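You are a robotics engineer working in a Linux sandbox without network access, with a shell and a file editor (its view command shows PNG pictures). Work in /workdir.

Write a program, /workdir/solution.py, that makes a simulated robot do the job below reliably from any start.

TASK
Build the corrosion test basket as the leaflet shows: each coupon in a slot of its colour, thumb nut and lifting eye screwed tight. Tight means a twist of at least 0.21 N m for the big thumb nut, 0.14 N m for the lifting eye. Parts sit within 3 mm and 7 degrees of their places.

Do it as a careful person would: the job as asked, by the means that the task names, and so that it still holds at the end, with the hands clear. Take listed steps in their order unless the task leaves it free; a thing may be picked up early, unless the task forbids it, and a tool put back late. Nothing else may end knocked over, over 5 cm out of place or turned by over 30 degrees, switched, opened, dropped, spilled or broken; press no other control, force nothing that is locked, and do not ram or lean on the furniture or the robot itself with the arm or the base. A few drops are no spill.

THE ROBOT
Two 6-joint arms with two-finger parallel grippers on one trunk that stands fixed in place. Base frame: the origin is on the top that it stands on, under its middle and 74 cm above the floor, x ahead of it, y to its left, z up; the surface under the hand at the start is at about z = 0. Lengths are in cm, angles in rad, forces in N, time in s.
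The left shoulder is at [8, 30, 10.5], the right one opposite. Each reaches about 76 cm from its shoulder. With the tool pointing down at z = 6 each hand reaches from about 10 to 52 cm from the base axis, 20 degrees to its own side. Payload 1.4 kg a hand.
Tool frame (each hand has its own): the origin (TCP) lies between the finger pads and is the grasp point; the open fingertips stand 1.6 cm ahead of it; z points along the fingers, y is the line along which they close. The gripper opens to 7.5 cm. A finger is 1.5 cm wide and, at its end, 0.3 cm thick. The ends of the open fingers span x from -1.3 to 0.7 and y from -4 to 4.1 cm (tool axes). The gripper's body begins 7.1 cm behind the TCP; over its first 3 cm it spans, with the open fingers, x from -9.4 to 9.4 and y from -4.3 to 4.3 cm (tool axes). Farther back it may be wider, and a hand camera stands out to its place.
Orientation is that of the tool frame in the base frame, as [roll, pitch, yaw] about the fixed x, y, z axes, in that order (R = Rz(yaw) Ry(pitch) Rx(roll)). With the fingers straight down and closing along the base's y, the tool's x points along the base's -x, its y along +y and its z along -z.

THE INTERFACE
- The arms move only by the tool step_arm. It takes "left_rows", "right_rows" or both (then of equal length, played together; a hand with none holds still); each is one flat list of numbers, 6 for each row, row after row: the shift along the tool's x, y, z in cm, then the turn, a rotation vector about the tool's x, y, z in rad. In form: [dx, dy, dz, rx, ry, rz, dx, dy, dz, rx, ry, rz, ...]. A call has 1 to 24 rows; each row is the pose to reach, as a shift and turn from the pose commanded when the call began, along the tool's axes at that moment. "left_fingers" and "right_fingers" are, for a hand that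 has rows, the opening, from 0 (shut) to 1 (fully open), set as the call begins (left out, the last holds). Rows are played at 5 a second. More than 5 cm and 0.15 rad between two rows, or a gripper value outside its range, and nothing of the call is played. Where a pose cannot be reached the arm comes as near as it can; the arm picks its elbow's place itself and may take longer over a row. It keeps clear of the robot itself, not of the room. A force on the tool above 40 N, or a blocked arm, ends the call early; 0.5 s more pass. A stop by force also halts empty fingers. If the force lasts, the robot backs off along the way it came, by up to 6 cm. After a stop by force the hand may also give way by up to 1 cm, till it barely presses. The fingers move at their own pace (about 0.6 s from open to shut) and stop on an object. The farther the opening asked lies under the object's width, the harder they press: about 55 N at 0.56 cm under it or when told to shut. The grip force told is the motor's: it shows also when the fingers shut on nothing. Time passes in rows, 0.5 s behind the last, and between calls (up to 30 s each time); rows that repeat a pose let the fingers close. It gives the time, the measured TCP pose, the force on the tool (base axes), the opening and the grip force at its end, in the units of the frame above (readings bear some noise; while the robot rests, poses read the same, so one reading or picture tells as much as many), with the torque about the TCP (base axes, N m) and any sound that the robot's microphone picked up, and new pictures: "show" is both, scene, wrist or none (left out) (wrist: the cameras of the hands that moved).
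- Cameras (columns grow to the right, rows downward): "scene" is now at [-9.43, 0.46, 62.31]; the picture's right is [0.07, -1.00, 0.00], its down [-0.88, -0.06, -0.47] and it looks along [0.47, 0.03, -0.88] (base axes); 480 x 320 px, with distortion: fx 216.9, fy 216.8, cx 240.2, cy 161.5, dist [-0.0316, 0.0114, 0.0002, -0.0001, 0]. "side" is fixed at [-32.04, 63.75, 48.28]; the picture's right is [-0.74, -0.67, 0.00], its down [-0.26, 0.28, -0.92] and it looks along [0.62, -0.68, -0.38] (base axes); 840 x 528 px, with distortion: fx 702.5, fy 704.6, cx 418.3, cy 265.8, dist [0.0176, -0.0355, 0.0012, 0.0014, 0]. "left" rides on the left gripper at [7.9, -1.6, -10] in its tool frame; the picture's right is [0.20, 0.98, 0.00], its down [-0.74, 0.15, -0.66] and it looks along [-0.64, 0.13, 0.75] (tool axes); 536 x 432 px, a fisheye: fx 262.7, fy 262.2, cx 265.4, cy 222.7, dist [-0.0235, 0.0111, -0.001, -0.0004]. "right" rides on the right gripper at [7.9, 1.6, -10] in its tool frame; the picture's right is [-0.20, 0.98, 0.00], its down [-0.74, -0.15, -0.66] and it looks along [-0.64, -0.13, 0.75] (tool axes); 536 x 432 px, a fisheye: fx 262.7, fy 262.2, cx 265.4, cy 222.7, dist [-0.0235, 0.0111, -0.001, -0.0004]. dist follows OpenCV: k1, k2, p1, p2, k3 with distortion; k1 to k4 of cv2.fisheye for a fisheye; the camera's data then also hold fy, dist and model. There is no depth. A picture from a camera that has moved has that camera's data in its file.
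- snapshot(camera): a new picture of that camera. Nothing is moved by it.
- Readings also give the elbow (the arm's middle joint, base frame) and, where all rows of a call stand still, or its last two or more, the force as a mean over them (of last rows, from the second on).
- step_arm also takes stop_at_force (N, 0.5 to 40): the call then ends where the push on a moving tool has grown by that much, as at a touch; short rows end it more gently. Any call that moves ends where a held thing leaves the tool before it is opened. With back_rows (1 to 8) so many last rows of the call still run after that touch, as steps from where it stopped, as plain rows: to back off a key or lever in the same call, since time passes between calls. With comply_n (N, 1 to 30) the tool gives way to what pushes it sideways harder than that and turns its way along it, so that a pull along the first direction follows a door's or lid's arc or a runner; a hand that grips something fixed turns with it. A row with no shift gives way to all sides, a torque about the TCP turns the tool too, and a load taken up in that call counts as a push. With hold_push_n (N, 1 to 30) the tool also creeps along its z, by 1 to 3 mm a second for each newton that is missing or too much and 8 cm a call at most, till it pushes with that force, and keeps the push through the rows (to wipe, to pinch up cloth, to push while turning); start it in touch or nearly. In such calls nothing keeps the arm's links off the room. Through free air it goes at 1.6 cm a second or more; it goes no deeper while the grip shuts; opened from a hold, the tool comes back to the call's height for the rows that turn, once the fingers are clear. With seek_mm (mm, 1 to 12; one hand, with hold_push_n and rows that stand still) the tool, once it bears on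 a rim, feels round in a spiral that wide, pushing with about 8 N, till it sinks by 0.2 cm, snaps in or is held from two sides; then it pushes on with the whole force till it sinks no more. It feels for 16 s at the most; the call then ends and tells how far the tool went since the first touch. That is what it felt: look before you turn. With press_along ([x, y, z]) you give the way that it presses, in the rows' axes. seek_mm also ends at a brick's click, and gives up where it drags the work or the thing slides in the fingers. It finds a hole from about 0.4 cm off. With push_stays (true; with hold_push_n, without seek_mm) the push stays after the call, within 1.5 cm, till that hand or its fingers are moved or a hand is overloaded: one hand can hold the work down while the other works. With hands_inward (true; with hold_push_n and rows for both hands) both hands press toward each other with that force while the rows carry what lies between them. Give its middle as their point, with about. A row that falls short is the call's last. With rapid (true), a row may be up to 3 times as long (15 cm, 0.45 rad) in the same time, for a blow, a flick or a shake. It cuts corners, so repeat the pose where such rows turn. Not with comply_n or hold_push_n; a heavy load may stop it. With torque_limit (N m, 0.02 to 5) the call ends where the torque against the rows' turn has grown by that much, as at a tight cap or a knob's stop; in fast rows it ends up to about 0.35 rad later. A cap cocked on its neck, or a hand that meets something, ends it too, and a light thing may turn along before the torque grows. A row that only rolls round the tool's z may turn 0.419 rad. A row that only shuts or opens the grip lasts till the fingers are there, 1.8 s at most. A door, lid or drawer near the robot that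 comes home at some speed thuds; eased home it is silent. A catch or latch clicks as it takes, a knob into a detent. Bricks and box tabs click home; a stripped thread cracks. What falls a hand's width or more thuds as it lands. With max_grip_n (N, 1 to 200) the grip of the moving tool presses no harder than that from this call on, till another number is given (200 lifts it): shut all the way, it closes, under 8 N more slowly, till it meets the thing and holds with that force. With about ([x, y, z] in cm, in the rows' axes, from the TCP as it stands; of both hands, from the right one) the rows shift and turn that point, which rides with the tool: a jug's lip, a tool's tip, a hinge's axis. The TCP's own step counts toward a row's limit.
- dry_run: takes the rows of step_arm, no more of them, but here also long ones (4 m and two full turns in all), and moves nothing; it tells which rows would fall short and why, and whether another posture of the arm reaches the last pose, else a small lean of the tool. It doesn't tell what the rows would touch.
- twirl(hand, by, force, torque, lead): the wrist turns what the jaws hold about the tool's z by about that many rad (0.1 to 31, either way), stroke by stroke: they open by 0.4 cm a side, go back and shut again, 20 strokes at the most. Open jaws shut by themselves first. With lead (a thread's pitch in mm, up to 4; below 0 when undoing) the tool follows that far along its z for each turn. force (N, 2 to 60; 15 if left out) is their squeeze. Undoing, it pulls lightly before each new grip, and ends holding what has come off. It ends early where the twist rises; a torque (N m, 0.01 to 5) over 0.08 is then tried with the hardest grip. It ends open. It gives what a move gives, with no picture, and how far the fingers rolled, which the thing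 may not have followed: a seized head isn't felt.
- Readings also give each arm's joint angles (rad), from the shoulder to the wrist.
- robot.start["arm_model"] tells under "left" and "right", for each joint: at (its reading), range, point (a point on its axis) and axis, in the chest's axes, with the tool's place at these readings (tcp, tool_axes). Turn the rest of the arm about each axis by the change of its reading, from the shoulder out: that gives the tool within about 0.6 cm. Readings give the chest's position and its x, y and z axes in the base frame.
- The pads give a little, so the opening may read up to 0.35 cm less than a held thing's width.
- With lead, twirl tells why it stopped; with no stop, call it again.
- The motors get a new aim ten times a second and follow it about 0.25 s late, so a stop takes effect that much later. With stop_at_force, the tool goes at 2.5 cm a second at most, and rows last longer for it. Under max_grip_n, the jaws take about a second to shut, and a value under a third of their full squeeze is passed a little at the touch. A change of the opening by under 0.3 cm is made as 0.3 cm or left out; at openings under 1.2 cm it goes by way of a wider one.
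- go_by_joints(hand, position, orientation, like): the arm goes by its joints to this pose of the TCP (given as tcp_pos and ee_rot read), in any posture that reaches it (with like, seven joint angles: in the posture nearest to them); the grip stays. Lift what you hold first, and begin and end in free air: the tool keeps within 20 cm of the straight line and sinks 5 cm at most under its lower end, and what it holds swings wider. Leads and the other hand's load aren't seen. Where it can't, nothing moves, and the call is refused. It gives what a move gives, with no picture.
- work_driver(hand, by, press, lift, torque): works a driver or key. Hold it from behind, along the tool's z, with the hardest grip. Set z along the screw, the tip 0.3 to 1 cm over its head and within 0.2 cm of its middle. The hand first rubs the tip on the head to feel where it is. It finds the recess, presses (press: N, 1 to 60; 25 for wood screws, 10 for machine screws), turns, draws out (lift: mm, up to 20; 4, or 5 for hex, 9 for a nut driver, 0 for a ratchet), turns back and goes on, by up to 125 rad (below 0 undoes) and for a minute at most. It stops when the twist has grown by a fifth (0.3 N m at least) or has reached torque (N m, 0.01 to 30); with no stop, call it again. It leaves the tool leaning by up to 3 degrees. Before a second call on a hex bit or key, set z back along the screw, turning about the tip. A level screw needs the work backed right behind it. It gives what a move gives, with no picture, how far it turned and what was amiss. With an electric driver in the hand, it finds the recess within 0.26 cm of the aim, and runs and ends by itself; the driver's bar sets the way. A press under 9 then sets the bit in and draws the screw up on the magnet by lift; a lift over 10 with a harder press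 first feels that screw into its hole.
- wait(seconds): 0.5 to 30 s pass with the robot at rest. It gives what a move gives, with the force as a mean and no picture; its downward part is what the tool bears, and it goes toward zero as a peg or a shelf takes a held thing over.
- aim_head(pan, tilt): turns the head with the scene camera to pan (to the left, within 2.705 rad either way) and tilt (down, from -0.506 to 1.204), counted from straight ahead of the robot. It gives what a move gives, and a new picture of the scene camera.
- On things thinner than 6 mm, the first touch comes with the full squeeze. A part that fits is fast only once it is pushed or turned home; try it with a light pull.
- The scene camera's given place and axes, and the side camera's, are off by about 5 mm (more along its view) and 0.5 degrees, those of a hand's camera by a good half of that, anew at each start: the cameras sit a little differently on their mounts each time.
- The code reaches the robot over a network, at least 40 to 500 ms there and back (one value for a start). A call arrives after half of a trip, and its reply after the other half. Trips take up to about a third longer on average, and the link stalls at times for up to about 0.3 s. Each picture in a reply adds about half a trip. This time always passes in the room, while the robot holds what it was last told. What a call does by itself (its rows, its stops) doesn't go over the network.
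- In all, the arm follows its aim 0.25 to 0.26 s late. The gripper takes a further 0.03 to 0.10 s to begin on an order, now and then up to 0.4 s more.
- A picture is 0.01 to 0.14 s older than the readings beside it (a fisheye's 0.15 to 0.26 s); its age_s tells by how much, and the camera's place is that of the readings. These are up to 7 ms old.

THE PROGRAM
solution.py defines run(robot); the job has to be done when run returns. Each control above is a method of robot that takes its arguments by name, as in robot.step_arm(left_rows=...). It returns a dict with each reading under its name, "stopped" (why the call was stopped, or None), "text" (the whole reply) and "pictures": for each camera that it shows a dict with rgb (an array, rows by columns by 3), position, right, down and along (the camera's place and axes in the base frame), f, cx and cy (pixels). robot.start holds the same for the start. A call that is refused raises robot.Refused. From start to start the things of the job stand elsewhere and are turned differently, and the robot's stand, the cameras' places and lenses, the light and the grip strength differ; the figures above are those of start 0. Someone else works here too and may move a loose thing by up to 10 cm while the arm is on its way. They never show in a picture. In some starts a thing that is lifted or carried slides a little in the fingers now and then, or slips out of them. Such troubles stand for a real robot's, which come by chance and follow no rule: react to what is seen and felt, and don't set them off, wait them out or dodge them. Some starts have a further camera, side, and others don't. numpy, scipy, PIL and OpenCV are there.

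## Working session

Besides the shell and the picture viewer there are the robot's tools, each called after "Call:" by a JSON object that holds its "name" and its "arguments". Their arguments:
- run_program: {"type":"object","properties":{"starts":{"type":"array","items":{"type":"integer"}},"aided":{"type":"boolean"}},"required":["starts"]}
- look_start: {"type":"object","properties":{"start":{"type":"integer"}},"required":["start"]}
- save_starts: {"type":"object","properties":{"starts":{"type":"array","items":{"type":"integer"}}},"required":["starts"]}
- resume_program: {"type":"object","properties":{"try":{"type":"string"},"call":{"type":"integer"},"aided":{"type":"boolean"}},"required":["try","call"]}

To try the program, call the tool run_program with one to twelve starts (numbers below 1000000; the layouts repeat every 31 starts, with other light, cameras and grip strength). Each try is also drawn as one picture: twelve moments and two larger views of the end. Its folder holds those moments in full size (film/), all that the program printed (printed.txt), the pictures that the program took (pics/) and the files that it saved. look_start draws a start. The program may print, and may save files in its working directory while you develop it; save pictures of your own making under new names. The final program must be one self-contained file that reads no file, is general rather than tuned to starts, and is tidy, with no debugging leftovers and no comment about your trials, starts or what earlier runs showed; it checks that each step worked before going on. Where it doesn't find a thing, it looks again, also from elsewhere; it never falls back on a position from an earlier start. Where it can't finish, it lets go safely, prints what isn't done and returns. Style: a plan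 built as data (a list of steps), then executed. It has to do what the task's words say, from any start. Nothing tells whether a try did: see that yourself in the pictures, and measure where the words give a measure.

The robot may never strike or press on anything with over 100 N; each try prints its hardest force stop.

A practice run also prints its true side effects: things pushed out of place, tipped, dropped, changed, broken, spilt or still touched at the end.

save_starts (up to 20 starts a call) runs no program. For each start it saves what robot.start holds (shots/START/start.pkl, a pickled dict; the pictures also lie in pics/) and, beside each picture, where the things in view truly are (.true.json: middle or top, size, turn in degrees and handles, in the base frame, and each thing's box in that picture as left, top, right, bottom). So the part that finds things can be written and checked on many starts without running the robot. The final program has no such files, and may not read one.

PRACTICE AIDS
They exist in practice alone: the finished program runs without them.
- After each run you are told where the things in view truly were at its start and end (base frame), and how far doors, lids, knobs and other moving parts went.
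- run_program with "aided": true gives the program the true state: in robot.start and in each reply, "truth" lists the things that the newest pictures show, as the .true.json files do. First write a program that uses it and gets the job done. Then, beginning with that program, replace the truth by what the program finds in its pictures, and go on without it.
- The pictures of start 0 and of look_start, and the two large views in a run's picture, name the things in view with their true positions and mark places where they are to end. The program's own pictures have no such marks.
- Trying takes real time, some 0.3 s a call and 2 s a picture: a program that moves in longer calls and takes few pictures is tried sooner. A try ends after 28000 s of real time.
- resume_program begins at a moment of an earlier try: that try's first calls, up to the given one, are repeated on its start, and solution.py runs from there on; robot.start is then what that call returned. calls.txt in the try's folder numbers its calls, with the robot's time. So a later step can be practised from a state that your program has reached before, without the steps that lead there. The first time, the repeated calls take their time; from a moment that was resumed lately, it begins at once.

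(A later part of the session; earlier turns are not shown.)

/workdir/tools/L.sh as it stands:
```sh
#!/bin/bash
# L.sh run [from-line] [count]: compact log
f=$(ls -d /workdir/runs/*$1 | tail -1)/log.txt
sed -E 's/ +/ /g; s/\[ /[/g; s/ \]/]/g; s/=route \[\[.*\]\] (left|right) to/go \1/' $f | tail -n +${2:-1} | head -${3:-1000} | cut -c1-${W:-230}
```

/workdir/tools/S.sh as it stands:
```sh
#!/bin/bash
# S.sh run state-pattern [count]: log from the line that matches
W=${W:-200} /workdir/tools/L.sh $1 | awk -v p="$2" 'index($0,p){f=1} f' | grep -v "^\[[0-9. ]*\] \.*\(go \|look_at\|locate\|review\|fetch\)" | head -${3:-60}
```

```bash
cd /workdir && grep -c TROUBLE runs/026_*/log.txt; grep TROUBLE runs/026_*/log.txt; tools/S.sh 026_start18 "fit guard rod 2" 70
```

```text
runs/026_start0/log.txt:5
runs/026_start1/log.txt:6
runs/026_start11/log.txt:3
runs/026_start18/log.txt:1
runs/026_start2/log.txt:0
runs/026_start25/log.txt:1
runs/026_start29/log.txt:6
runs/026_start7/log.txt:0
runs/026_start0/log.txt:[  89  198.3] TROUBLE the sleeve sticks on the rod
runs/026_start0/log.txt:[  97  211.3] TROUBLE the sleeve sticks on the rod
runs/026_start0/log.txt:[ 107  228.6] TROUBLE the sleeve sticks on the rod
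runs/026_start0/log.txt:[ 117  246.2] TROUBLE the sleeve sticks on the rod
runs/026_start0/log.txt:[ 126  261.4] TROUBLE the sleeve sticks on the rod
runs/026_start1/log.txt:[ 220  532.2] TROUBLE no grip suits the coupon 6
runs/026_start1/log.txt:[ 223  537.0] TROUBLE no grip suits the coupon 6
runs/026_start1/log.txt:[ 226  541.2] TROUBLE no grip suits the coupon 6
runs/026_start1/log.txt:[ 229  545.3] TROUBLE no grip suits the coupon 6
runs/026_start1/log.txt:[ 232  549.3] TROUBLE no grip suits the coupon 6
runs/026_start1/log.txt:[ 235  552.9] TROUBLE no grip suits the coupon 6
runs/026_start11/log.txt:[ 106  240.5] TROUBLE the right arm was stopped: stopped in row 5 (right hand): the held thing left the tool; the commanded pose is now the measured one
runs/026_start11/log.txt:[ 133  299.6] TROUBLE the carrier does not go home
runs/026_start11/log.txt:[ 156  342.9] TROUBLE the right arm was stopped: out of reach
runs/026_start18/log.txt:[ 224  422.1] TROUBLE the right arm was stopped: stopped in row 5 (right hand): the held thing left the tool; the commanded pose is now the measured one
runs/026_start25/log.txt:[  70  139.4] TROUBLE the left arm was stopped: out of reach
runs/026_start29/log.txt:[ 499  981.4] TROUBLE no grip suits the eye
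runs/026_start29/log.txt:[ 502  984.7] TROUBLE no grip suits the eye
runs/026_start29/log.txt:[ 505  987.8] TROUBLE no grip suits the eye
runs/026_start29/log.txt:[ 508  990.9] TROUBLE no grip suits the eye
runs/026_start29/log.txt:[ 511  993.9] TROUBLE no grip suits the eye
runs/026_start29/log.txt:[ 514  997.0] TROUBLE no grip suits the eye
[217 409.2] STATE 217 12 fit guard rod 2
[217 409.2] fit <fit guard rod 2>
[218 409.2] ..pick guard rod 2 grip(2.5 right) carrier
[220 413.8] fit128 sight_foot share 0.76 n 121 moved [0.03 -0.01 0.08 -0.1 -0.02 -0.14]
[220 413.8] fit129 sight_rack share 0.82 n 145 moved [-0.06 -0.01 -0. -0.29 0.42 0.08]
[220 413.8] ...=see True right rack est [32.49 -13.08 -0.19] yaw 5.0 tilt 0.5
[221 416.2] ...=settle None miss [-0.1 0.04 0.16] rot [0.21 -0.18 -0.1] droop [2 -3 1 2 -3 -1]
[222 418.5] ...=fingers None tcp [38.98 -15.79 7.57] lean 10 gap 0.87 F [-0.1 0.9 0.6] lag [1 5 -4 3 -3 0]
[223 420.5] ..=pick None tcp [38.97 -15.71 10.32] lean 10 gap 0.87 F [-0.8 -0.5 -1.] lag [0 -6 -9 11 -3 -1]
[223 420.5] .insert guard rod 2 1.40 0.00
[223 420.5] ..take_aim guard rod 2 1.40
[224 422.1] ! step_arm stopped in row 5 (right hand): the held thing left the tool; the commanded pose is now the measured one | stopped in row 5 (right hand): the held thing left the tool; the comman
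[224 422.1] TROUBLE the right arm was stopped: stopped in row 5 (right hand): the held thing left the tool; the commanded pose is now the measured one
[224 422.1] recover <fit guard rod 2>
[225 424.2] Traceback (most recent call last):
 File "solution.py", line 2136, in go_on
 b.perform(step)
 ~~~~~~~~~^^^^^^
 File "solution.py", line 1926, in perform
 self.recover(step)
 ~~~~~~~~~~~~^^^^^^
 File "solution.py", line 2077, in g
 try: r = f(self, *a, **k)
 ~^^^^^^^^^^^^^^^
 File "solution.py", line 1918, in recover
 self.bench.add(thing.name, thing.pose @ inv(thing.posture))
 ~~~~~~~~~~~~~~^^^^^^^^^^^^^^^^^^^^^^^^^^^^^^^^^^^^^^^^^^^^^
 File "solution.py", line 956, in add
 thing = self.things.setdefault(name, Thing(name, name, T))
 ~~~~~^^^^^^^^^^^^^^^
 File "solution.py", line 559, in __init__
 self.edges, self.shape = KINDS[kind]
 ~~~~~^^^^^^
KeyError: 'guard rod 2'
```

View /workdir/runs/026_start18/film.png

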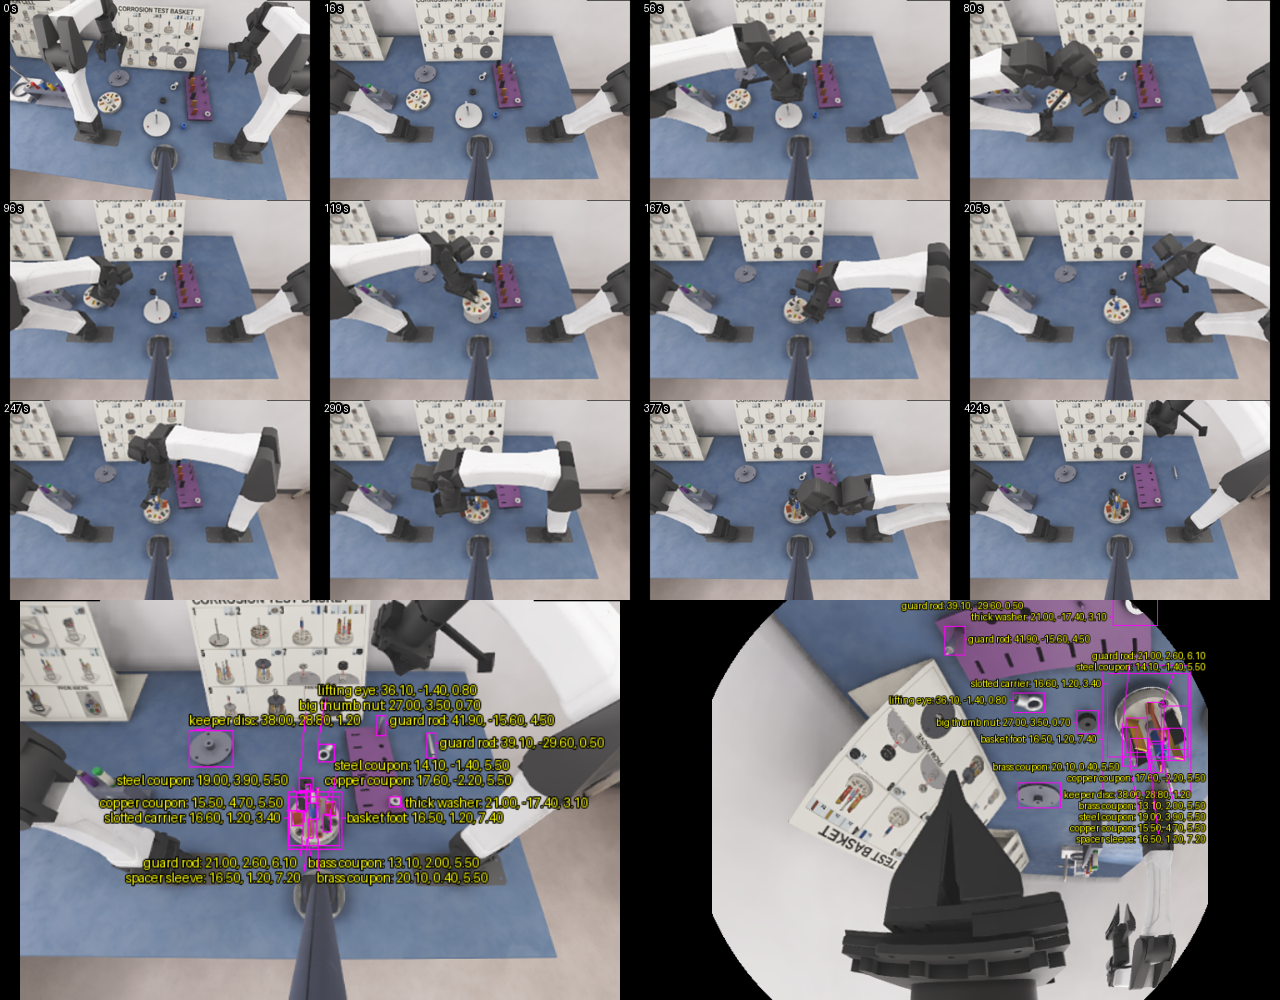

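```bash
cd /workdir && tools/L.sh 026_start18 | grep -A14 "STATE 217" | cut -c1-200; grep -n "" runs/026_start18/calls.txt | tail -5 | cut -c1-1500; echo; tools/S.sh 026_start11 "fit carrier" 110
```

```text
[217 409.2] STATE 217 12 fit guard rod 2
[217 409.2] fit <fit guard rod 2>
[217 409.2] .fetch <fit guard rod 2>
[217 409.2] ..review
[218 409.2] ..pick guard rod 2 grip(2.5 right) carrier
[218 409.2] ...go right [39.09 -15.86 11.34] lean 10
[220 413.8] fit128 sight_foot share 0.76 n 121 moved [0.03 -0.01 0.08 -0.1 -0.02 -0.14]
[220 413.8] fit129 sight_rack share 0.82 n 145 moved [-0.06 -0.01 -0. -0.29 0.42 0.08]
[220 413.8] ...=see True right rack est [32.49 -13.08 -0.19] yaw 5.0 tilt 0.5
[221 416.2] ...=settle None miss [-0.1 0.04 0.16] rot [0.21 -0.18 -0.1] droop [2 -3 1 2 -3 -1]
[222 418.5] ...=fingers None tcp [38.98 -15.79 7.57] lean 10 gap 0.87 F [-0.1 0.9 0.6] lag [1 5 -4 3 -3 0]
[223 420.5] ..=pick None tcp [38.97 -15.71 10.32] lean 10 gap 0.87 F [-0.8 -0.5 -1.] lag [0 -6 -9 11 -3 -1]
[223 420.5] .insert guard rod 2 1.40 0.00
[223 420.5] ..take_aim guard rod 2 1.40
[223 420.5] ...go right [13.36 6.68 12.3] lean 10
221:221 416.2 s step_arm
222:222 418.5 s step_arm
223:223 420.5 s step_arm
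224:224 422.1 s step_arm
225:225 424.2 s step_arm

[55 118.4] STATE 55 3 fit carrier
[55 118.4] fit <fit carrier>
[56 118.4] ..pick carrier grip(2.3 right) foot
[61 138.2] fit38 sight_keeper share 0.99 n 86 moved [-0.42 -0.54 0.59 -3.67 -0.55 -1.2]
[61 138.2] fit39 sight_carrier share 0.08 n 13 moved [-0. 0.01 -0.06 0.06 -0.01 -0.24]
[61 138.2] ...=see False right carrier est [21.17 18.2 0.] yaw 60.9 tilt 0.0 TRUE [23.5, 24.0, 1.8] z0 0.0 yaw 59.0 tilt 0
[63 143.5] fit40 sight_carrier share 0.08 n 17 moved [0.03 -0.11 -0. -0.15 0.06 1.42]
[63 143.5] .....=see False right carrier est [21.17 18.2 0.] yaw 60.9 tilt 0.0 TRUE [23.5, 24.0, 1.8] z0 0.0 yaw 59.0 tilt 0
[69 159.7] fit41 sight_foot share 0.89 n 115 moved [0.01 0. -0.02 -0.73 0.16 0.03]
[69 159.7] fit42 sight_carrier share 0.07 n 15 moved [0.12 -0.15 -0.2 -0.01 0.09 -1.22]
[69 159.7] .....=see False left carrier est [21.17 18.17 0.] yaw 60.9 tilt 0.0 TRUE [23.5, 24.0, 1.8] z0 0.0 yaw 59.0 tilt 0
[70 159.7] ....survey [carrier] []
[77 174.9] fit43 sight_foot share 0.89 n 93 moved [0.08 0.19 0.08 -0.26 0.14 0.13]
[77 174.9] fit44 sight_carrier share 0.98 n 59 moved [0.18 -0. -0.24 0.11 0.15 -0.1]
[77 174.9] fit45 sight_carrier share 0.98 n 216 moved [0. -0.01 -0.02 0.01 -0.01 -0.23]
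[77 174.9] .....=see True left carrier est [23.09 24.36 -0.05] yaw 59.7 tilt 0.2 TRUE [23.5, 24.0, 1.8] z0 0.0 yaw 59.0 tilt 0
[77 174.9] ..=pick None tcp [8.33 -62.07 24.63] lean 28 gap 7.49 F [-0.2 1.1 0.1] lag [-4 -6 -1 1 5 7]
[78 174.9] ..pick carrier grip(2.2 left) None
[80 178.7] fit46 sight_carrier share 1.00 n 185 moved [-0.01 -0.04 -0.04 0.45 -0.25 -0.55]
[80 178.7] ...=see True left carrier est [22.98 24.3 -0.05] yaw 59.1 tilt 0.3 TRUE [23.5, 24.0, 1.8] z0 0.0 yaw 59.0 tilt 0
[81 180.7] ...=settle None miss [-0.1 -0.01 0.17] rot [0.16 -0.16 -0.36] droop [1 -1 -3 0 0 0]
[82 182.4] ...=fingers None tcp [23.39 24.15 3.8] lean 25 gap 2.3 F [-0.8 0.3 -0.5] lag [-1 8 -6 -3 3 -3]
[83 184.4] ..=pick None tcp [23.5 24.14 6.59] lean 25 gap 2.3 F [0.6 -0.9 -3.5] lag [0 -9 -11 58 0 2]
[83 184.4] ..set_down carrier
[86 191.9] fit47 in_hand_carrier share 1.00 n 161 moved [-0.04 0. -0.04 -0.36 -0.1 0.33]
[86 191.9] fit48 in_hand_carrier share 1.00 n 161 moved [-0.06 0. 0. -0.35 -0.1 0.33]
[86 191.9] fit49 in_hand_carrier share 1.00 n 161 moved [-0.04 0. 0.06 -0.35 -0.1 0.33]
[86 191.9] fit50 in_hand_carrier share 1.00 n 161 moved [-0.04 0. -0.04 -0.36 -0.11 0.33]
[86 191.9] fit51 in_hand_carrier share 1.00 n 161 moved [-0.08 -0. 0.05 -0.36 -0.11 0.33]
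[86 191.9] fit52 in_hand_carrier share 1.00 n 161 moved [-0.04 0. 0.06 -0.36 -0.1 0.33]
[86 191.9] ...=see True left carrier est [35.67 0.06 3.29] yaw -89.9 tilt 0.8 inhand [-1.28 0.01 3.63] TRUE [35.7, -0.2, 4.8] z0 2.9 yaw -91.0 tilt 1
[87 194.9] ...let_go carrier
[89 197.9] ....=fingers None tcp [35.51 -0.23 4.06] lean 25 gap 3.3 F [0.2 0.4 0.9] lag [3 -3 -2 0 1 1]
[92 204.7] fit53 sight_rack share 0.87 n 282 moved [-0.03 -0.14 -0.16 -0.03 0.33 -0.04]
[92 204.7] fit54 sight_carrier share 0.98 n 59 moved [0.08 0.05 -0.09 -0.13 -0.04 -0.07]
[92 204.7] fit55 sight_carrier share 0.99 n 218 moved [-0. -0. 0. -0.14 -0.06 0.01]
[92 204.7] ....=see True left carrier est [35.9 0.07 -0.08] yaw -90.1 tilt 0.3 TRUE [36.0, -0.4, 1.8] z0 0.0 yaw -91.0 tilt 0
[93 204.7] ..pick carrier grip(2.2 right) foot
[99 226.7] fit56 sight_rack share 0.98 n 207 moved [0.06 0.14 0.29 0.07 -0.51 -0.22]
[99 226.7] fit57 sight_keeper share 1.00 n 102 moved [0.03 0.06 -0.05 0.01 0.15 0.23]
[99 226.7] fit58 sight_carrier share 1.00 n 177 moved [0.02 0.01 0.03 -0.05 0.08 0.02]
[99 226.7] ...=see True right carrier est [36.01 0.17 0.02] yaw -89.8 tilt 0.1 TRUE [36.0, -0.4, 1.8] z0 0.0 yaw -91.0 tilt 0
[100 229.2] ...=settle None miss [-0.04 -0.16 -0.19] rot [-0.32 -0.19 -0.01] droop [0 0 0 0 0 0]
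[103 235.3] ...=settle None miss [0.08 -0.07 0.01] rot [0.02 -0.12 0.15] droop [1 1 4 -2 -2 -1]
[104 237.1] ...=fingers None tcp [35.51 0.3 3.74] lean 25 gap 2.3 F [0. -0.7 1.2] lag [-1 1 5 -3 0 0]
[105 239.0] ..=pick None tcp [35.39 0.26 6.18] lean 25 gap 2.3 F [0.1 0.2 -3.2] lag [-1 -25 -14 -9 -36 0]
[105 239.0] .insert carrier 13.30 1.50
[105 239.0] ..take_aim carrier 13.30
[106 240.5] ! step_arm stopped in row 5 (right hand): the held thing left the tool; the commanded pose is now the measured one | stopped in row 5 (right hand): the held thing left the tool; the comman
[106 240.5] TROUBLE the right arm was stopped: stopped in row 5 (right hand): the held thing left the tool; the commanded pose is now the measured one
[106 240.5] recover <fit carrier>
[109 247.3] fit59 sight_rack share 0.75 n 228 moved [0.1 -0.01 0.04 -0.26 -0.88 -0.45]
[109 247.3] fit60 sight_carrier share 0.98 n 59 moved [-0.03 0.04 -0.01 -0.05 -0.11 -0.06]
[109 247.3] fit61 sight_carrier share 0.99 n 216 moved [0. 0.01 0. 0.04 -0.01 0.03]
[109 247.3] ...=see True right carrier est [36.62 1.62 -0.07] yaw -89.6 tilt 0.1 TRUE [36.5, 1.1, 1.8] z0 0.0 yaw -91.0 tilt 0
[109 247.3] fit <fit carrier>
[110 247.3] ..pick carrier grip(2.1 right) foot
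[112 253.0] fit62 sight_rack share 0.97 n 151 moved [0.06 0.04 0.24 0.07 -0.01 -0.05]
[112 253.0] fit63 sight_keeper share 0.98 n 100 moved [0.05 0.02 -0.03 -0. 0.13 0.1]
[112 253.0] fit64 sight_carrier share 0.99 n 174 moved [0.06 0.05 0.23 0.01 0.01 0.35]
[112 253.0] ...=see True right carrier est [36.49 1.72 0.03] yaw -89.3 tilt 0.0 TRUE [36.5, 1.1, 1.8] z0 0.0 yaw -91.0 tilt 0
[113 255.5] ...=settle None miss [-0.04 -0.11 -0.14] rot [-0.41 0.21 -0.08] droop [0 0 0 0 0 0]
[115 259.4] ...=settle None miss [0.01 0.04 -0.17] rot [0.06 -0.17 -0.1] droop [1 -2 -1 3 -2 -2]
[116 261.2] ...=fingers None tcp [36.02 1.84 3.56] lean 25 gap 2.3 F [0.5 0.9 0.1] lag [2 -2 -2 4 -3 -3]
[117 263.2] ..=pick None tcp [36.11 1.81 6.02] lean 25 gap 2.3 F [-0.4 0.5 -2.6] lag [3 -31 -13 -4 -39 -4]
[117 263.2] .insert carrier 13.30 1.50
[117 263.2] ..take_aim carrier 13.30
[120 273.9] fit65 in_hand_carrier share 0.97 n 159 moved [0.06 -0. 0.02 -0.06 -0.2 0.25]
[120 273.9] fit66 in_hand_carrier share 0.96 n 158 moved [0.11 -0. -0.07 -0.06 -0.2 0.25]
[120 273.9] fit67 in_hand_carrier share 0.96 n 158 moved [0.06 -0. -0.08 -0.06 -0.2 0.25]
[120 273.9] fit68 in_hand_carrier share 0.96 n 158 moved [0.06 -0. 0.02 -0.06 -0.19 0.25]
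[120 273.9] fit69 in_hand_carrier share 0.96 n 158 moved [0.1 -0. -0.07 -0.07 -0.19 0.25]
[120 273.9] fit70 in_hand_carrier share 0.96 n 158 moved [0.06 -0. -0.08 -0.07 -0.19 0.25]
[120 273.9] ...=see True right carrier est [9.39 -3.46 16.24] yaw 52.2 tilt 0.7 inhand [-0.99 -0.01 3.43] TRUE [9.3, -3.4, 17.9] z0 16.0 yaw 51.0 tilt 1
[120 273.9] fit71 sight_foot share 0.88 n 92 moved [0.01 0.05 -0.03 0.5 -0.19 0.42]
[120 273.9] ...=see True right foot est [18.39 2.09 -0.06] yaw 53.0 tilt 0.2 TRUE [18.4, 1.8, 7.4] z0 0.0 yaw 52.0 tilt 0
[124 282.6] ..=settle None miss [0.04 -0.08 0.09] rot [0.2 -0.08 -0.09] droop [4 -2 0 -2 -3 -6]
[125 284.8] ..=push_to -0.29 to 12.30 rel [-0.08 -0.03 12.01 0.05 0.41 0.11] F [-0.4 -0.5 -3.7]
[126 286.4] ..=push_to -0.23 to 9.80 rel [-0.09 0.08 9.57 0.05 0.03 0.23] F [0.2 -0.5 -3.9]
[127 287.9] ..=push_to 0.13 to 7.30 rel [-0.07 0.07 7.43 -0.01 -0.17 0.09] F [0.1 -0.2 -3.1]
[128 289.7] ..=push_to 0.16 to 4.80 rel [-0.09 0.07 4.96 0.09 -0.25 -0.1] F [0.1 0.4 -3.]
[131 295.8] ..=settle None miss [-0.1 0.01 -0.09] rot [0.29 0. 0.13] droop [2 -3 -4 2 -3 -4]
[132 298.0] ..=push_to 0.37 to 0.50 rel [-0.06 0.12 0.87 0.03 -0.06 0.08] F [0.1 0.3 -2.6]
[133 299.6] ..=push_to 1.25 to -0.45 rel [-0.07 0.25 0.8 0.8 -0.08 -0.03] F [0.5 -2.5 1.6]
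[133 299.6] TROUBLE the carrier does not go home
[133 299.6] recover <fit carrier>
[134 303.9] fit <fit carrier>
[134 303.9] .insert carrier 13.30 1.50
[134 303.9] ..take_aim carrier 13.30
[136 306.1] fit72 in_hand_carrier share 0.94 n 153 moved [-0.29 0. 0.53 0.04 -1. -0.43]
[136 306.1] fit73 in_hand_carrier share 0.94 n 153 moved [-0.04 0.01 0. 0.06 -1. -0.41]
[136 306.1] fit74 in_hand_carrier share 0.94 n 153 moved [0.1 0. -0.15 0.07 -0.99 -0.41]
[136 306.1] fit75 in_hand_carrier share 0.94 n 152 moved [-0.29 0. 0.53 0.03 -0.99 -0.44]
[136 306.1] fit76 in_hand_carrier share 0.94 n 152 moved [-0.04 0.01 0. 0.06 -0.98 -0.42]
[136 306.1] fit77 in_hand_carrier share 0.94 n 152 moved [0. 0. 0.04 0.06 -0.98 -0.42]
[136 306.1] ...=see True right carrier est [9.39 -3.28 15.85] yaw 53.4 tilt 0.6 inhand [-1.32 0. 3.94] TRUE [9.3, -3.3, 17.6] z0 15.7 yaw 52.0 tilt 1
[136 306.1] fit78 sight_foot share 0.89 n 91 moved [-0.03 0.07 0.03 0.09 -0.02 0.15]
[136 306.1] ...=see True right foot est [18.4 2.06 0.02] yaw 52.9 tilt 0.1 TRUE [18.4, 1.8, 7.4] z0 0.0 yaw 52.0 tilt 0
[139 312.6] ..=settle None miss [-0.03 -0.03 0.05] rot [-0.01 -0.02 -0.02] droop [2 -2 -4 1 -3 -4]
[140 314.8] ..=push_to -0.02 to 12.30 rel [-0.02 0.06 12.28 -0.02 0.16 -0.08] F [2.4 1.3 -2.]
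[141 316.6] ..=push_to -0.27 to 9.80 rel [-0.05 -0.04 9.53 -0.03 0.32 -0.19] F [-1.8 -1.2 -3.8]
[142 318.1] ..=push_to 0.16 to 7.30 rel [-0.03 0.1 7.46 -0.01 -0.18 0.12] F [-0.8 0.6 -3.]
[143 319.9] ..=push_to 0.12 to 4.80 rel [-0.01 0.01 4.92 -0.04 -0.27 -0.16] F [0.7 1.2 -3.7]
[144 321.7] ..=settle None miss [-0.05 0.03 0.15] rot [-0.21 -0.03 -0.18] droop [2 -2 -4 1 -3 -4]
[145 323.8] ..=push_to 0.30 to 0.50 rel [0. 0.02 0.8 -0.04 -0.27 -0.05] F [-0.2 -0.9 -3.]
[146 325.4] ..=push_to 0.61 to -0.45 rel [0.03 0.03 0.16 -0. -0.34 -0.07] F [-0.3 -0.7 -2.4]
[146 325.4] .let_go carrier
[148 327.3] ..=fingers None tcp [18.7 1.64 5.77] lean 26 gap 3.3 F [-1.6 0.4 -0.2] lag [1 -2 -5 1 -1 -3]
[150 329.1] fit79 sight_foot share 0.89 n 171 moved [-0.05 -0. 0.11 -0.25 0.12 -0.04]
[150 329.1] ..=see True right foot est [18.42 2.02 0.09] yaw 52.7 tilt 0.2 TRUE [18.4, 1.8, 7.4] z0 0.0 yaw 52.0 tilt 0
```

```bash
cd /workdir && cat src/e1_parts.py src/e2_survey.py
```

```text
# ---------------------------------------------------------------- the parts
# Each part has its origin in the middle of its underside, z up.

REDDER, BLUER, PALER = (0.7, -0.7, 0), (-0.7, 0, 0.7), (1.2, 0, -0.9)
AXIS = np.zeros(3)
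ROD_TOP = 14.8
SLOT_RADIUS, HOLE_RADIUS, PIN = 3.6, 4.6, polar(4.2, -PI / 2)
HOLE_ANGLES = (90 * DEG, 210 * DEG, 330 * DEG)
EYE_RING = 3.03


def finger_edges(gap):
    edges = []
    for side in (1, -1):
        corners = (FINGER_OUTLINE + [0, gap / 2, 0]) * [1, side, 1]
        for i, (count, trim) in enumerate(((8, 0.4), (7, 0.3), (1, 0), (3, 0.25), (10, 0.4))):
            edges.append(line(corners[i], corners[i + 1], None, count, trim))
    return np.concatenate(edges)


def hand_solids(gap):
    hulls = [ConvexHull((np.array(piece) + [0, gap / 2, 0]) * [1, side, 1]).equations * [1, 1, 1, -1]
             for piece in FINGER_PIECES for side in (1, -1)]
    return hulls + [block((-10, -6, -20), (1.2, 6, -6.6))]


def unhidden(eye, edges, *solids):
    edges = np.concatenate(edges)
    return edges[~hidden(eye, edges[:, :3], solids, 0.0)]


def rod_edges(eye):
    return np.r_[flanks(eye, AXIS, 0.4, 1.8, 11.5, None, 16), flanks(eye, AXIS, 0.365, 12.0, ROD_TOP - 0.1, None, 10),
                 near_arc(eye, (0, 0, ROD_TOP), 0.34, None, 4, 0.55, far=True)]


def foot_edges(eye):
    pin = [flanks(eye, PIN, 0.28, 1.5, 3.0, REDDER, 4), near_arc(eye, PIN + 1.5 * UP, 0.28, REDDER, 3, 0.6),
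           near_arc(eye, PIN + 3.0 * UP, 0.26, REDDER, 4, 0.6, far=True)]
    plate = unhidden(eye, [ring((0, 0, 1.5), 5.985, RED, 60)] + pin, prism(0.55, 1.6, ROD_TOP))
    return np.r_[plate, rod_edges(eye)]


def carrier_marks():
    z, inner, outer, half = 1.82, 2.446, 4.76, 0.73
    mark = np.concatenate(
        [line((inner, -half, z), (outer, -half, z), dark(BLUE)), line((outer, half, z), (inner, half, z), dark(BLUE))]
        + [line((x, a, z), (x, b, z), dark(BLUE), 1) for x, a, b in
           ((outer, -half, -0.3), (outer, 0.3, half), (inner, half, 0.3), (inner, -0.3, -half))])
    return np.concatenate([placed(at(0, 0, 0, i * PI / 3), mark) for i in range(6)]
                          + [ring(polar(HOLE_RADIUS, a, z), 0.894, dark(GREY), 16) for a in HOLE_ANGLES]
                          + [ring(PIN + z * UP, 0.755, REDDER, 20), ring((0, 0, 1.8), 5.6, RED, 48)])


CARRIER_MARKS = carrier_marks()


def carrier_edges(eye):
    return np.r_[unhidden(eye, [CARRIER_MARKS], prism(1.3, 1.8, 3.65)), ring((0, 0, 3.6), 0.45, dark(GREY), 12)]


def keeper_edges(eye):
    """From low down it is not seen against the bench, and its holes do not show."""
    low = eye[2] < 0.6 * norm(eye[:2])
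    plate = [ring((0, 0, 0.8), 5.6, None if low else RED, 48)]
    if low:
        hub = [flanks(eye, AXIS, 1.19, 0.9, 2.4, None, 8), near_arc(eye, 0.8 * UP, 1.19, None, 12)]
    else:
        plate += [ring(polar(HOLE_RADIUS, a, 0.8), 0.4, dark(GREY), 12) for a in HOLE_ANGLES]
        hub = [ring((0, 0, 2.4), 0.45, dark(GREY), 12), near_arc(eye, (0, 0, 2.4), 1.19, GREY, 6)]
    return np.concatenate([unhidden(eye, plate, prism(1.3, 0.8, 2.45))] + hub)


def tube_edges(eye, radius, height, mix, bore):
    return np.r_[flanks(eye, AXIS, radius, 0, height, mix, max(1, int(2.5 * height))),
                 near_arc(eye, 0.04 * UP, radius, mix, 10), near_arc(eye, height * UP, radius, mix, 14, far=True),
                 near_arc(eye, height * UP, radius, GREY, 10), ring(height * UP, bore, dark(GREY), 10)]


def sleeve_edges(eye):
    return tube_edges(eye, 0.89, 3.98, BLUER, 0.47)


def nut_edges(eye):
    return tube_edges(eye, 1.57, 1.29, dark(BLUE), 0.425)


def washer_edges(eye):
    return np.r_[ring(0.5 * UP, 1.24, GREY, 24), ring(0.5 * UP, 0.5, dark(GREY), 12)]


def guard_edges(eye):
    return np.r_[flanks(eye, AXIS, 0.5, 0.15, 7.0, None, 14), near_arc(eye, 0.05 * UP, 0.45, None, 5, 0.6),
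                 near_arc(eye, 7.05 * UP, 0.5, GREY, 5), near_arc(eye, 8.05 * UP, 0.15, None, 1, 0.1, far=True)]


def coupon_edges(eye):
    """The edges of the coupon's outline."""
    half, centre = np.array([0.99, 0.145, 3.5]), 3.5 * UP
    facing = lambda axis, sign: sign * (eye - centre)[axis] > half[axis]
    edges = []
    for along, a, b in ((0, 1, 2), (1, 2, 0), (2, 0, 1)):
        for sa in (1, -1):
            for sb in (1, -1):
                if facing(a, sa) != facing(b, sb):
                    middle, run = centre.copy(), np.eye(3)[along] * half[along]
                    middle[[a, b]] += sa * half[a], sb * half[b]
                    edges.append(line(middle - run, middle + run, None, (8, 6, 14)[along], (0.2, 0.1, 0.2)[along]))
    return np.concatenate(edges)


def eye_edges(eye):
    """The collar's outline, and the ring's: a hoop of round bar in the xz plane."""
    a = np.arange(28) * 2 * PI / 28
    radial, along = np.c_[np.cos(a), 0 * a, np.sin(a)], np.c_[-np.sin(a), 0 * a, np.cos(a)]
    core = EYE_RING * UP + 1.22 * radial
    outward = np.cross(along, eye - core)
    outward /= np.linalg.norm(outward, axis=1, keepdims=True)
    hoop = np.r_[edge_rows(core + 0.33 * outward, along, PALER), edge_rows(core - 0.33 * outward, -along, PALER)]
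    face = block((-1.5, -0.35, 1.6), (1.5, 0.35, 2.4))
    collar = [flanks(eye, AXIS, 1.0, 0, 1.6, PALER, 6), near_arc(eye, AXIS, 1.0, PALER, 10, far=eye[2] < 0)]
    if eye[2] < 0:
        collar[1][:, 3:6] *= -1
    return np.r_[unhidden(eye, [hoop], prism(1.15, -0.1, 1.9)), unhidden(eye, collar, face)]


def rack_edges(eye):
    corners = [(-12.8, -5.5, 1.8), (12.8, -5.5, 1.8), (12.8, 5.5, 1.8), (-12.8, 5.5, 1.8)]
    return np.concatenate([line(corners[i], corners[(i + 1) % 4], RED, count, 0.4)
                           for i, count in enumerate((40, 20, 40, 20))])


def cylinder(radius, low, high, x=0.0, y=0.0):
    """A block of a part's shape: middle x and y, half length, half width, corner radius, bottom and top."""
    return x, y, 0, 0, radius, low, high


def slab(half_length, half_width, low, high):
    return 0, 0, half_length, half_width, 0, low, high


KINDS = {
    "foot": (foot_edges, [cylinder(6, 0, 1.5), cylinder(0.3, 1.5, 3, *PIN[:2]), cylinder(0.4, 1.5, ROD_TOP)]),
    "carrier": (carrier_edges, [cylinder(5.6, 0, 1.8), cylinder(1.2, 1.8, 3.6)]),
    "sleeve": (sleeve_edges, [cylinder(0.9, 0, 4)]),
    "coupon": (coupon_edges, [slab(1, 0.15, 0, 7)]),
    "guard": (guard_edges, [cylinder(0.5, 0, 7.1), cylinder(0.3, 7.1, 8.1)]),
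    "keeper": (keeper_edges, [cylinder(5.6, 0, 0.8), cylinder(1.2, 0.8, 2.4)]),
    "washer": (washer_edges, [cylinder(1.25, 0, 0.5)]),
    "nut": (nut_edges, [cylinder(1.6, 0, 1.3)]),
    "eye": (eye_edges, [cylinder(1.05, 0, 1.8), slab(1.55, 0.35, 1.8, 4.6)]),
    "rack": (rack_edges, [slab(12.8, 5.5, 0, 1.8)]),
}
EYE_LYING = pose((0, 2.25, 1.41), (103 * DEG, 0, 0))


def distances(points, blocks):
    """Distance from each point to each block; a block's row is followed by its yaw."""
    x, y, half_x, half_y, radius, low, high, yaw = blocks.T
    dx, dy, z = points[..., 0, None] - x, points[..., 1, None] - y, points[..., 2, None]
    u, v = np.abs(dx * np.cos(yaw) + dy * np.sin(yaw)) - half_x, np.abs(dy * np.cos(yaw) - dx * np.sin(yaw)) - half_y
    level = np.hypot(np.maximum(u, 0), np.maximum(v, 0)) + np.minimum(np.maximum(u, v), 0) - radius
    upright = np.maximum(low - z, z - high)
    return np.hypot(np.maximum(level, 0), np.maximum(upright, 0)) + np.minimum(np.maximum(level, upright), 0)


class Thing:
    """A part or the rack. Its pose is kept relative to what bears it: another thing, a hand, or the bench (None).

    posture is the way it rests on the bench: its pose above the place that it takes there.
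    origin and target, each a relative pose and a bearer, tell where a hand took it and is to put it."""

    def __init__(self, name, kind, local, bearer=None):
        self.name, self.kind, self.local, self.bearer = name, kind, local, bearer
        self.edges, self.shape = KINDS[kind]
        self.sighted, self.posture = False, np.eye(4)
        self.origin = self.target = None

    @property
    def held(self):
        return self.bearer is not None and not isinstance(self.bearer, Thing)

    @property
    def pose(self):
        return self.local if self.bearer is None else self.bearer.pose @ self.local

    @property
    def grounded(self):
        """Its pose without the error in the height at which it was seen on the bench."""
        return self.pose if self.bearer else moved(self.pose, -(self.pose @ inv(self.posture))[2, 3] * UP)

    @property
    def middle(self):
        return apply(self.pose, (self.shape[-1][-1] if self.kind != "foot" else 2) / 2 * UP)

    @property
    def lying(self):
        return tilt_of(self.pose) > 0.3

    @property
    def root(self):
        return self.bearer.root if isinstance(self.bearer, Thing) else self

    def solids(self, T):
        return [solid_at(T, prism(r, low, high, x, y) if r else block((-hx, -hy, low), (hx, hy, high)))
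                for x, y, hx, hy, r, low, high in self.shape]

    def blocks(self):
        T = self.pose
        if self.lying:
            balls = self.balls()
            return [(*cylinder(r, z - r, z + r, x, y), 0) for (x, y, z), r in zip(apply(T, balls[:, :3]), 1.2 * balls[:, 3])]
        return [(*apply(T, (x, y, 0))[:2], hx, hy, r, low + T[2, 3], high + T[2, 3], yaw_of(T))
                for x, y, hx, hy, r, low, high in self.shape]

    def balls(self):
        """Balls along the rims of its blocks, in its own axes."""
        balls = []
        for x, y, hx, hy, r, low, high in self.shape:
            size = min(max(hy, r), (high - low) / 2, 0.9)
            count = 1 if r <= size else int(4 * r) + 2
            plan = [polar(r - size, 2 * PI * i / count) for i in range(count)] if r else [(hx - size, 0, 0), (size - hx, 0, 0)]
            for z in np.linspace(low + size, high - size, int((high - low - 2 * size) / 1.2 + 1.8)):
                balls += [(x + px, y + py, z, size) for px, py, _ in plan]
        return np.array(balls)


# ---------------------------------------------------------------- finding things by their colours
# A colour is told by its brightness, redness and greenness, as logarithms and relative to the bench top.

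PALETTE = {"bench": (0, 0, 0), "shade": (-0.4, 0, 0), "white": (0.55, 0.42, 0.22), "grey": (0.15, 0.31, 0.13),
           "dark": (-0.6, 0.33, 0.15), "blue": (-0.42, -0.5, -0.29), "purple": (-0.32, 0.35, -0.21),
           "warm": (0.1, 0.9, 0.45)}
# The height at which a thing shows its colours, its radius there, and the least share of each group of colours.
LOOKS = {
    "rack": (1.8, 5.4, [(0.6, "purple")]),
    "carrier": (1.8, 5.4, [(0.5, "white"), (0.08, "warm"), (0.9, "white", "warm", "grey", "dark")]),
    "foot": (1.5, 5.7, [(0.92, "white")]),
    "keeper": (0.8, 5.4, [(0.9, "grey")]),
    "sleeve": (2.0, 1.0, [(0.8, "blue")]),
    "nut": (0.8, 1.5, [(0.9, "dark")]),
    "eye": (1.0, 1.9, [(0.55, "white", "grey"), (0.08, "white")]),
}
BUILT_ON = [(0.95, "white", "grey", "warm", "dark", "blue")]
CELL, MAP_CORNER = 0.4, np.array([-10.0, -60.0])
MAP = np.stack(np.meshgrid(*[MAP_CORNER[i] + CELL * np.arange(n) for i, n in enumerate((200, 320))], indexing="ij"), -1)


def disc(radius):
    reach = np.arange(-int(radius / CELL), int(radius / CELL) + 1) * CELL
    return (np.hypot(*np.meshgrid(reach, reach)) <= radius).astype(np.uint8)


def cells_of(points):
    index = np.rint((np.asarray(points)[..., :2] - MAP_CORNER) / CELL).astype(int)
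    return tuple(np.clip(index[..., i], 0, MAP.shape[i] - 1) for i in range(2))


class Survey:
    """A view with each pixel put to a colour of the palette, or marked as part of a known thing."""

    NAMES = list(PALETTE) + ["known"]

    def __init__(self, view):
        self.view = view
        logs = np.log(cv2.GaussianBlur(view.rgb, (0, 0), 0.5) + 4)
        rows, cols, inside = self.pixels_of(0.0)
        top = logs[rows, cols][inside]
        blueness = top[:, 2] - top[:, 0]
        bench = np.median(top[blueness > np.percentile(blueness, 97) - 0.15], 0)
        red, green, blue = np.moveaxis(logs - bench, -1, 0)
        tones = np.stack([green, red - blue, green - blue], -1)
        misfit = (((tones[:, :, None] - list(PALETTE.values())) * [0.55, 1, 1.3]) ** 2).sum(-1)
        self.colours = misfit.argmin(-1).astype(np.uint8)

    def pixels_of(self, height):
        uv = self.view.project(np.dstack([MAP, np.full(MAP.shape[:2], height)]))
        rows, cols = (np.clip(np.rint(uv[..., 1 - i]).astype(int), 0, self.view.rgb.shape[i] - 1) for i in range(2))
        return rows, cols, self.view.inside(uv)

    def cover(self, points):
        """Marks the pixels that the hull of these points covers."""
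        if (apply(inv(self.view.pose), points)[:, 2] > 0).all():
            hull = cv2.convexHull(np.rint(self.view.project(points)).astype(np.int32))
            cv2.fillConvexPoly(self.colours, hull, self.NAMES.index("known"))

    def explain(self, blocks, margin=0.7):
        for x, y, half_x, half_y, radius, low, high, yaw in blocks:
            rim = np.array([polar(1, (i + 0.5) * PI / 8) for i in range(16)])
            rim = rim * (radius + margin) + np.sign(rim) * [half_x, half_y, 0]
            self.cover(apply(at(x, y, 0, yaw), np.r_[rim + low * UP, rim + (high + margin) * UP]))

    def mask(self, height, *names):
        """The map's cells that show one of these colours."""
        rows, cols, inside = self.pixels_of(height)
        return np.isin(self.colours[rows, cols], [self.NAMES.index(name) for name in names]) & inside

    def share(self, height, radius, *names):
        kernel = disc(radius).astype(np.float32)
        return cv2.filter2D(self.mask(height, *names).astype(np.float32), -1, kernel / kernel.sum())

    def likeness(self, kind, top):
        """How much each cell looks like a thing of this kind, built on up to top, with bare bench around it."""
        height, radius, groups = (top, 5.4, BUILT_ON) if top else LOOKS[kind]
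        unknown = np.maximum(1 - self.share(height, radius, "known"), 0.3)
        within = np.prod([np.minimum(self.share(height, radius, *names) / unknown / least, 1) for least, *names in groups], 0)
        within *= 0.3 + 0.7 * unknown
        middle = self.share(height, radius + 0.5, *{name for _, *names in groups for name in names})
        if kind == "rack":
            return within * middle
        inner, outer = disc(radius + 1.0).sum(), disc(radius + 2.6).sum()
        bare = [self.share(height, radius + more, "bench", "shade", "blue", "known") for more in (1.0, 2.6)]
        around = (bare[1] * outer - bare[0] * inner) / (outer - inner)
        return within * (0.7 + 0.3 * middle) * np.clip((around - 0.4) / 0.5, 0.2, 1)

    def candidates(self, kind, top=None, count=4):
        """Places where a thing of this kind may stand, the likeliest first, with their likeness."""
        likeness, found = self.likeness(kind, top) * (np.abs(MAP[..., 0] - 30) < 32) * (np.abs(MAP[..., 1]) < 50), []
        while len(found) < count and likeness.max() > 0.1:
            cell = np.unravel_index(likeness.argmax(), likeness.shape)
            found.append((self.rack_at(MAP[cell]) if kind == "rack" else at(*MAP[cell]), likeness[cell]))
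            likeness[np.linalg.norm(MAP - MAP[cell], axis=2) < 2 * LOOKS[kind][1] + 1] = 0
        return found

    def rack_at(self, xy):
        purple = cv2.morphologyEx(self.mask(1.8, "purple").astype(np.uint8), cv2.MORPH_OPEN, disc(0.5))
        patches = cv2.connectedComponents(cv2.morphologyEx(purple, cv2.MORPH_CLOSE, disc(2.0)))[1]
        points = MAP[(patches == patches[cells_of(xy)]) & (purple > 0)]
        middle, (length, width), degrees = cv2.minAreaRect(np.r_[points, [xy]].astype(np.float32))
        return at(*middle, 0, wrap(degrees * DEG + (PI / 2 if width > length else 0), PI))

    def is_bare(self, xy):
        return self.share(0.8, 1.2, "bench", "shade")[cells_of(xy)] > 0.95

    def clutter(self):
        """Each cell's distance from whatever stands on the bench, ahead of the robot, and is not known."""
        taken = self.mask(0.0, *self.NAMES[2:-1]) & (MAP[..., 0] > 16)
        taken = cv2.morphologyEx(taken.astype(np.uint8), cv2.MORPH_OPEN, disc(0.9))
        return CELL * cv2.distanceTransform(1 - taken, cv2.DIST_L2, 5)
```

```bash
cd /workdir && grep -l "left the tool" runs/*/log.txt; grep -h "left the tool" runs/*/log.txt | grep -v TROUBLE | cut -c1-120; grep "=route" runs/026_start18/log.txt | tail -2 | cut -c1-600; grep "=route" runs/026_start18/log.txt | awk '{print gsub(/\],\[/,"x")}' | sort | uniq -c; ls runs | tr '\n' ' '
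```

```text
runs/020_start3/log.txt
runs/020_start7/log.txt
runs/025_start25/log.txt
runs/026_start11/log.txt
runs/026_start18/log.txt
[ 392  818.0]   ! step_arm stopped in row 4 (right hand): the held thing left the tool; the commanded pose is now the me
<run_path>.Trouble: the right arm was stopped: stopped in row 4 (right hand): the held thing left the tool; the commande
[ 105  243.1]   ! step_arm stopped in row 5 (left hand): the held thing left the tool; the commanded pose is now the mea
<run_path>.Trouble: the left arm was stopped: stopped in row 5 (left hand): the held thing left the tool; the commanded 
[ 328  621.6]   ! step_arm stopped in row 7 (left hand): the held thing left the tool; the commanded pose is now the mea
[ 106  240.5]   ! step_arm stopped in row 5 (right hand): the held thing left the tool; the commanded pose is now the me
[ 224  422.1]   ! step_arm stopped in row 5 (right hand): the held thing left the tool; the commanded pose is now the me
[ 218  409.2] ...=route [[0.44 0.34 1.45 1.25 0.14 0.95]] right to [ 39.09 -15.86  11.34] lean 10
[ 223  420.5] ...=route [[0.44 0.06 1.45 1.19 0.14 0.95],[1.4  0.27 1.24 1.33 0.12 0.72],[1.4  0.4  1.33 1.28 0.12 0.72]] right to [13.36  6.68 12.3 ] lean 10
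     18 0
     10 1
      7 2
      1 3
000_off 002_start1 004_start3 005_start3 006_start3 007_start11 007_start30 008_start7 009_start7 010_start7 011_start25 012_start25 013_start25 014_start40 014_start41 014_start47 014_start55 014_start57 014_start60 015_start0 015_start20 015_start3 015_start7 016_start0 016_start3 017_start18 017_start20 017_start27 017_start7 018_start0 018_start3 018_start7 019_start3 020_start0 020_start18 020_start3 020_start7 021_start3 022_start3 023_start3 024_start3 025_start0 025_start1 025_start11 025_start18 025_start2 025_start25 025_start29 025_start7 026_start0 026_start1 026_start11 026_start18 026_start2 026_start25 026_start29 026_start7 
```

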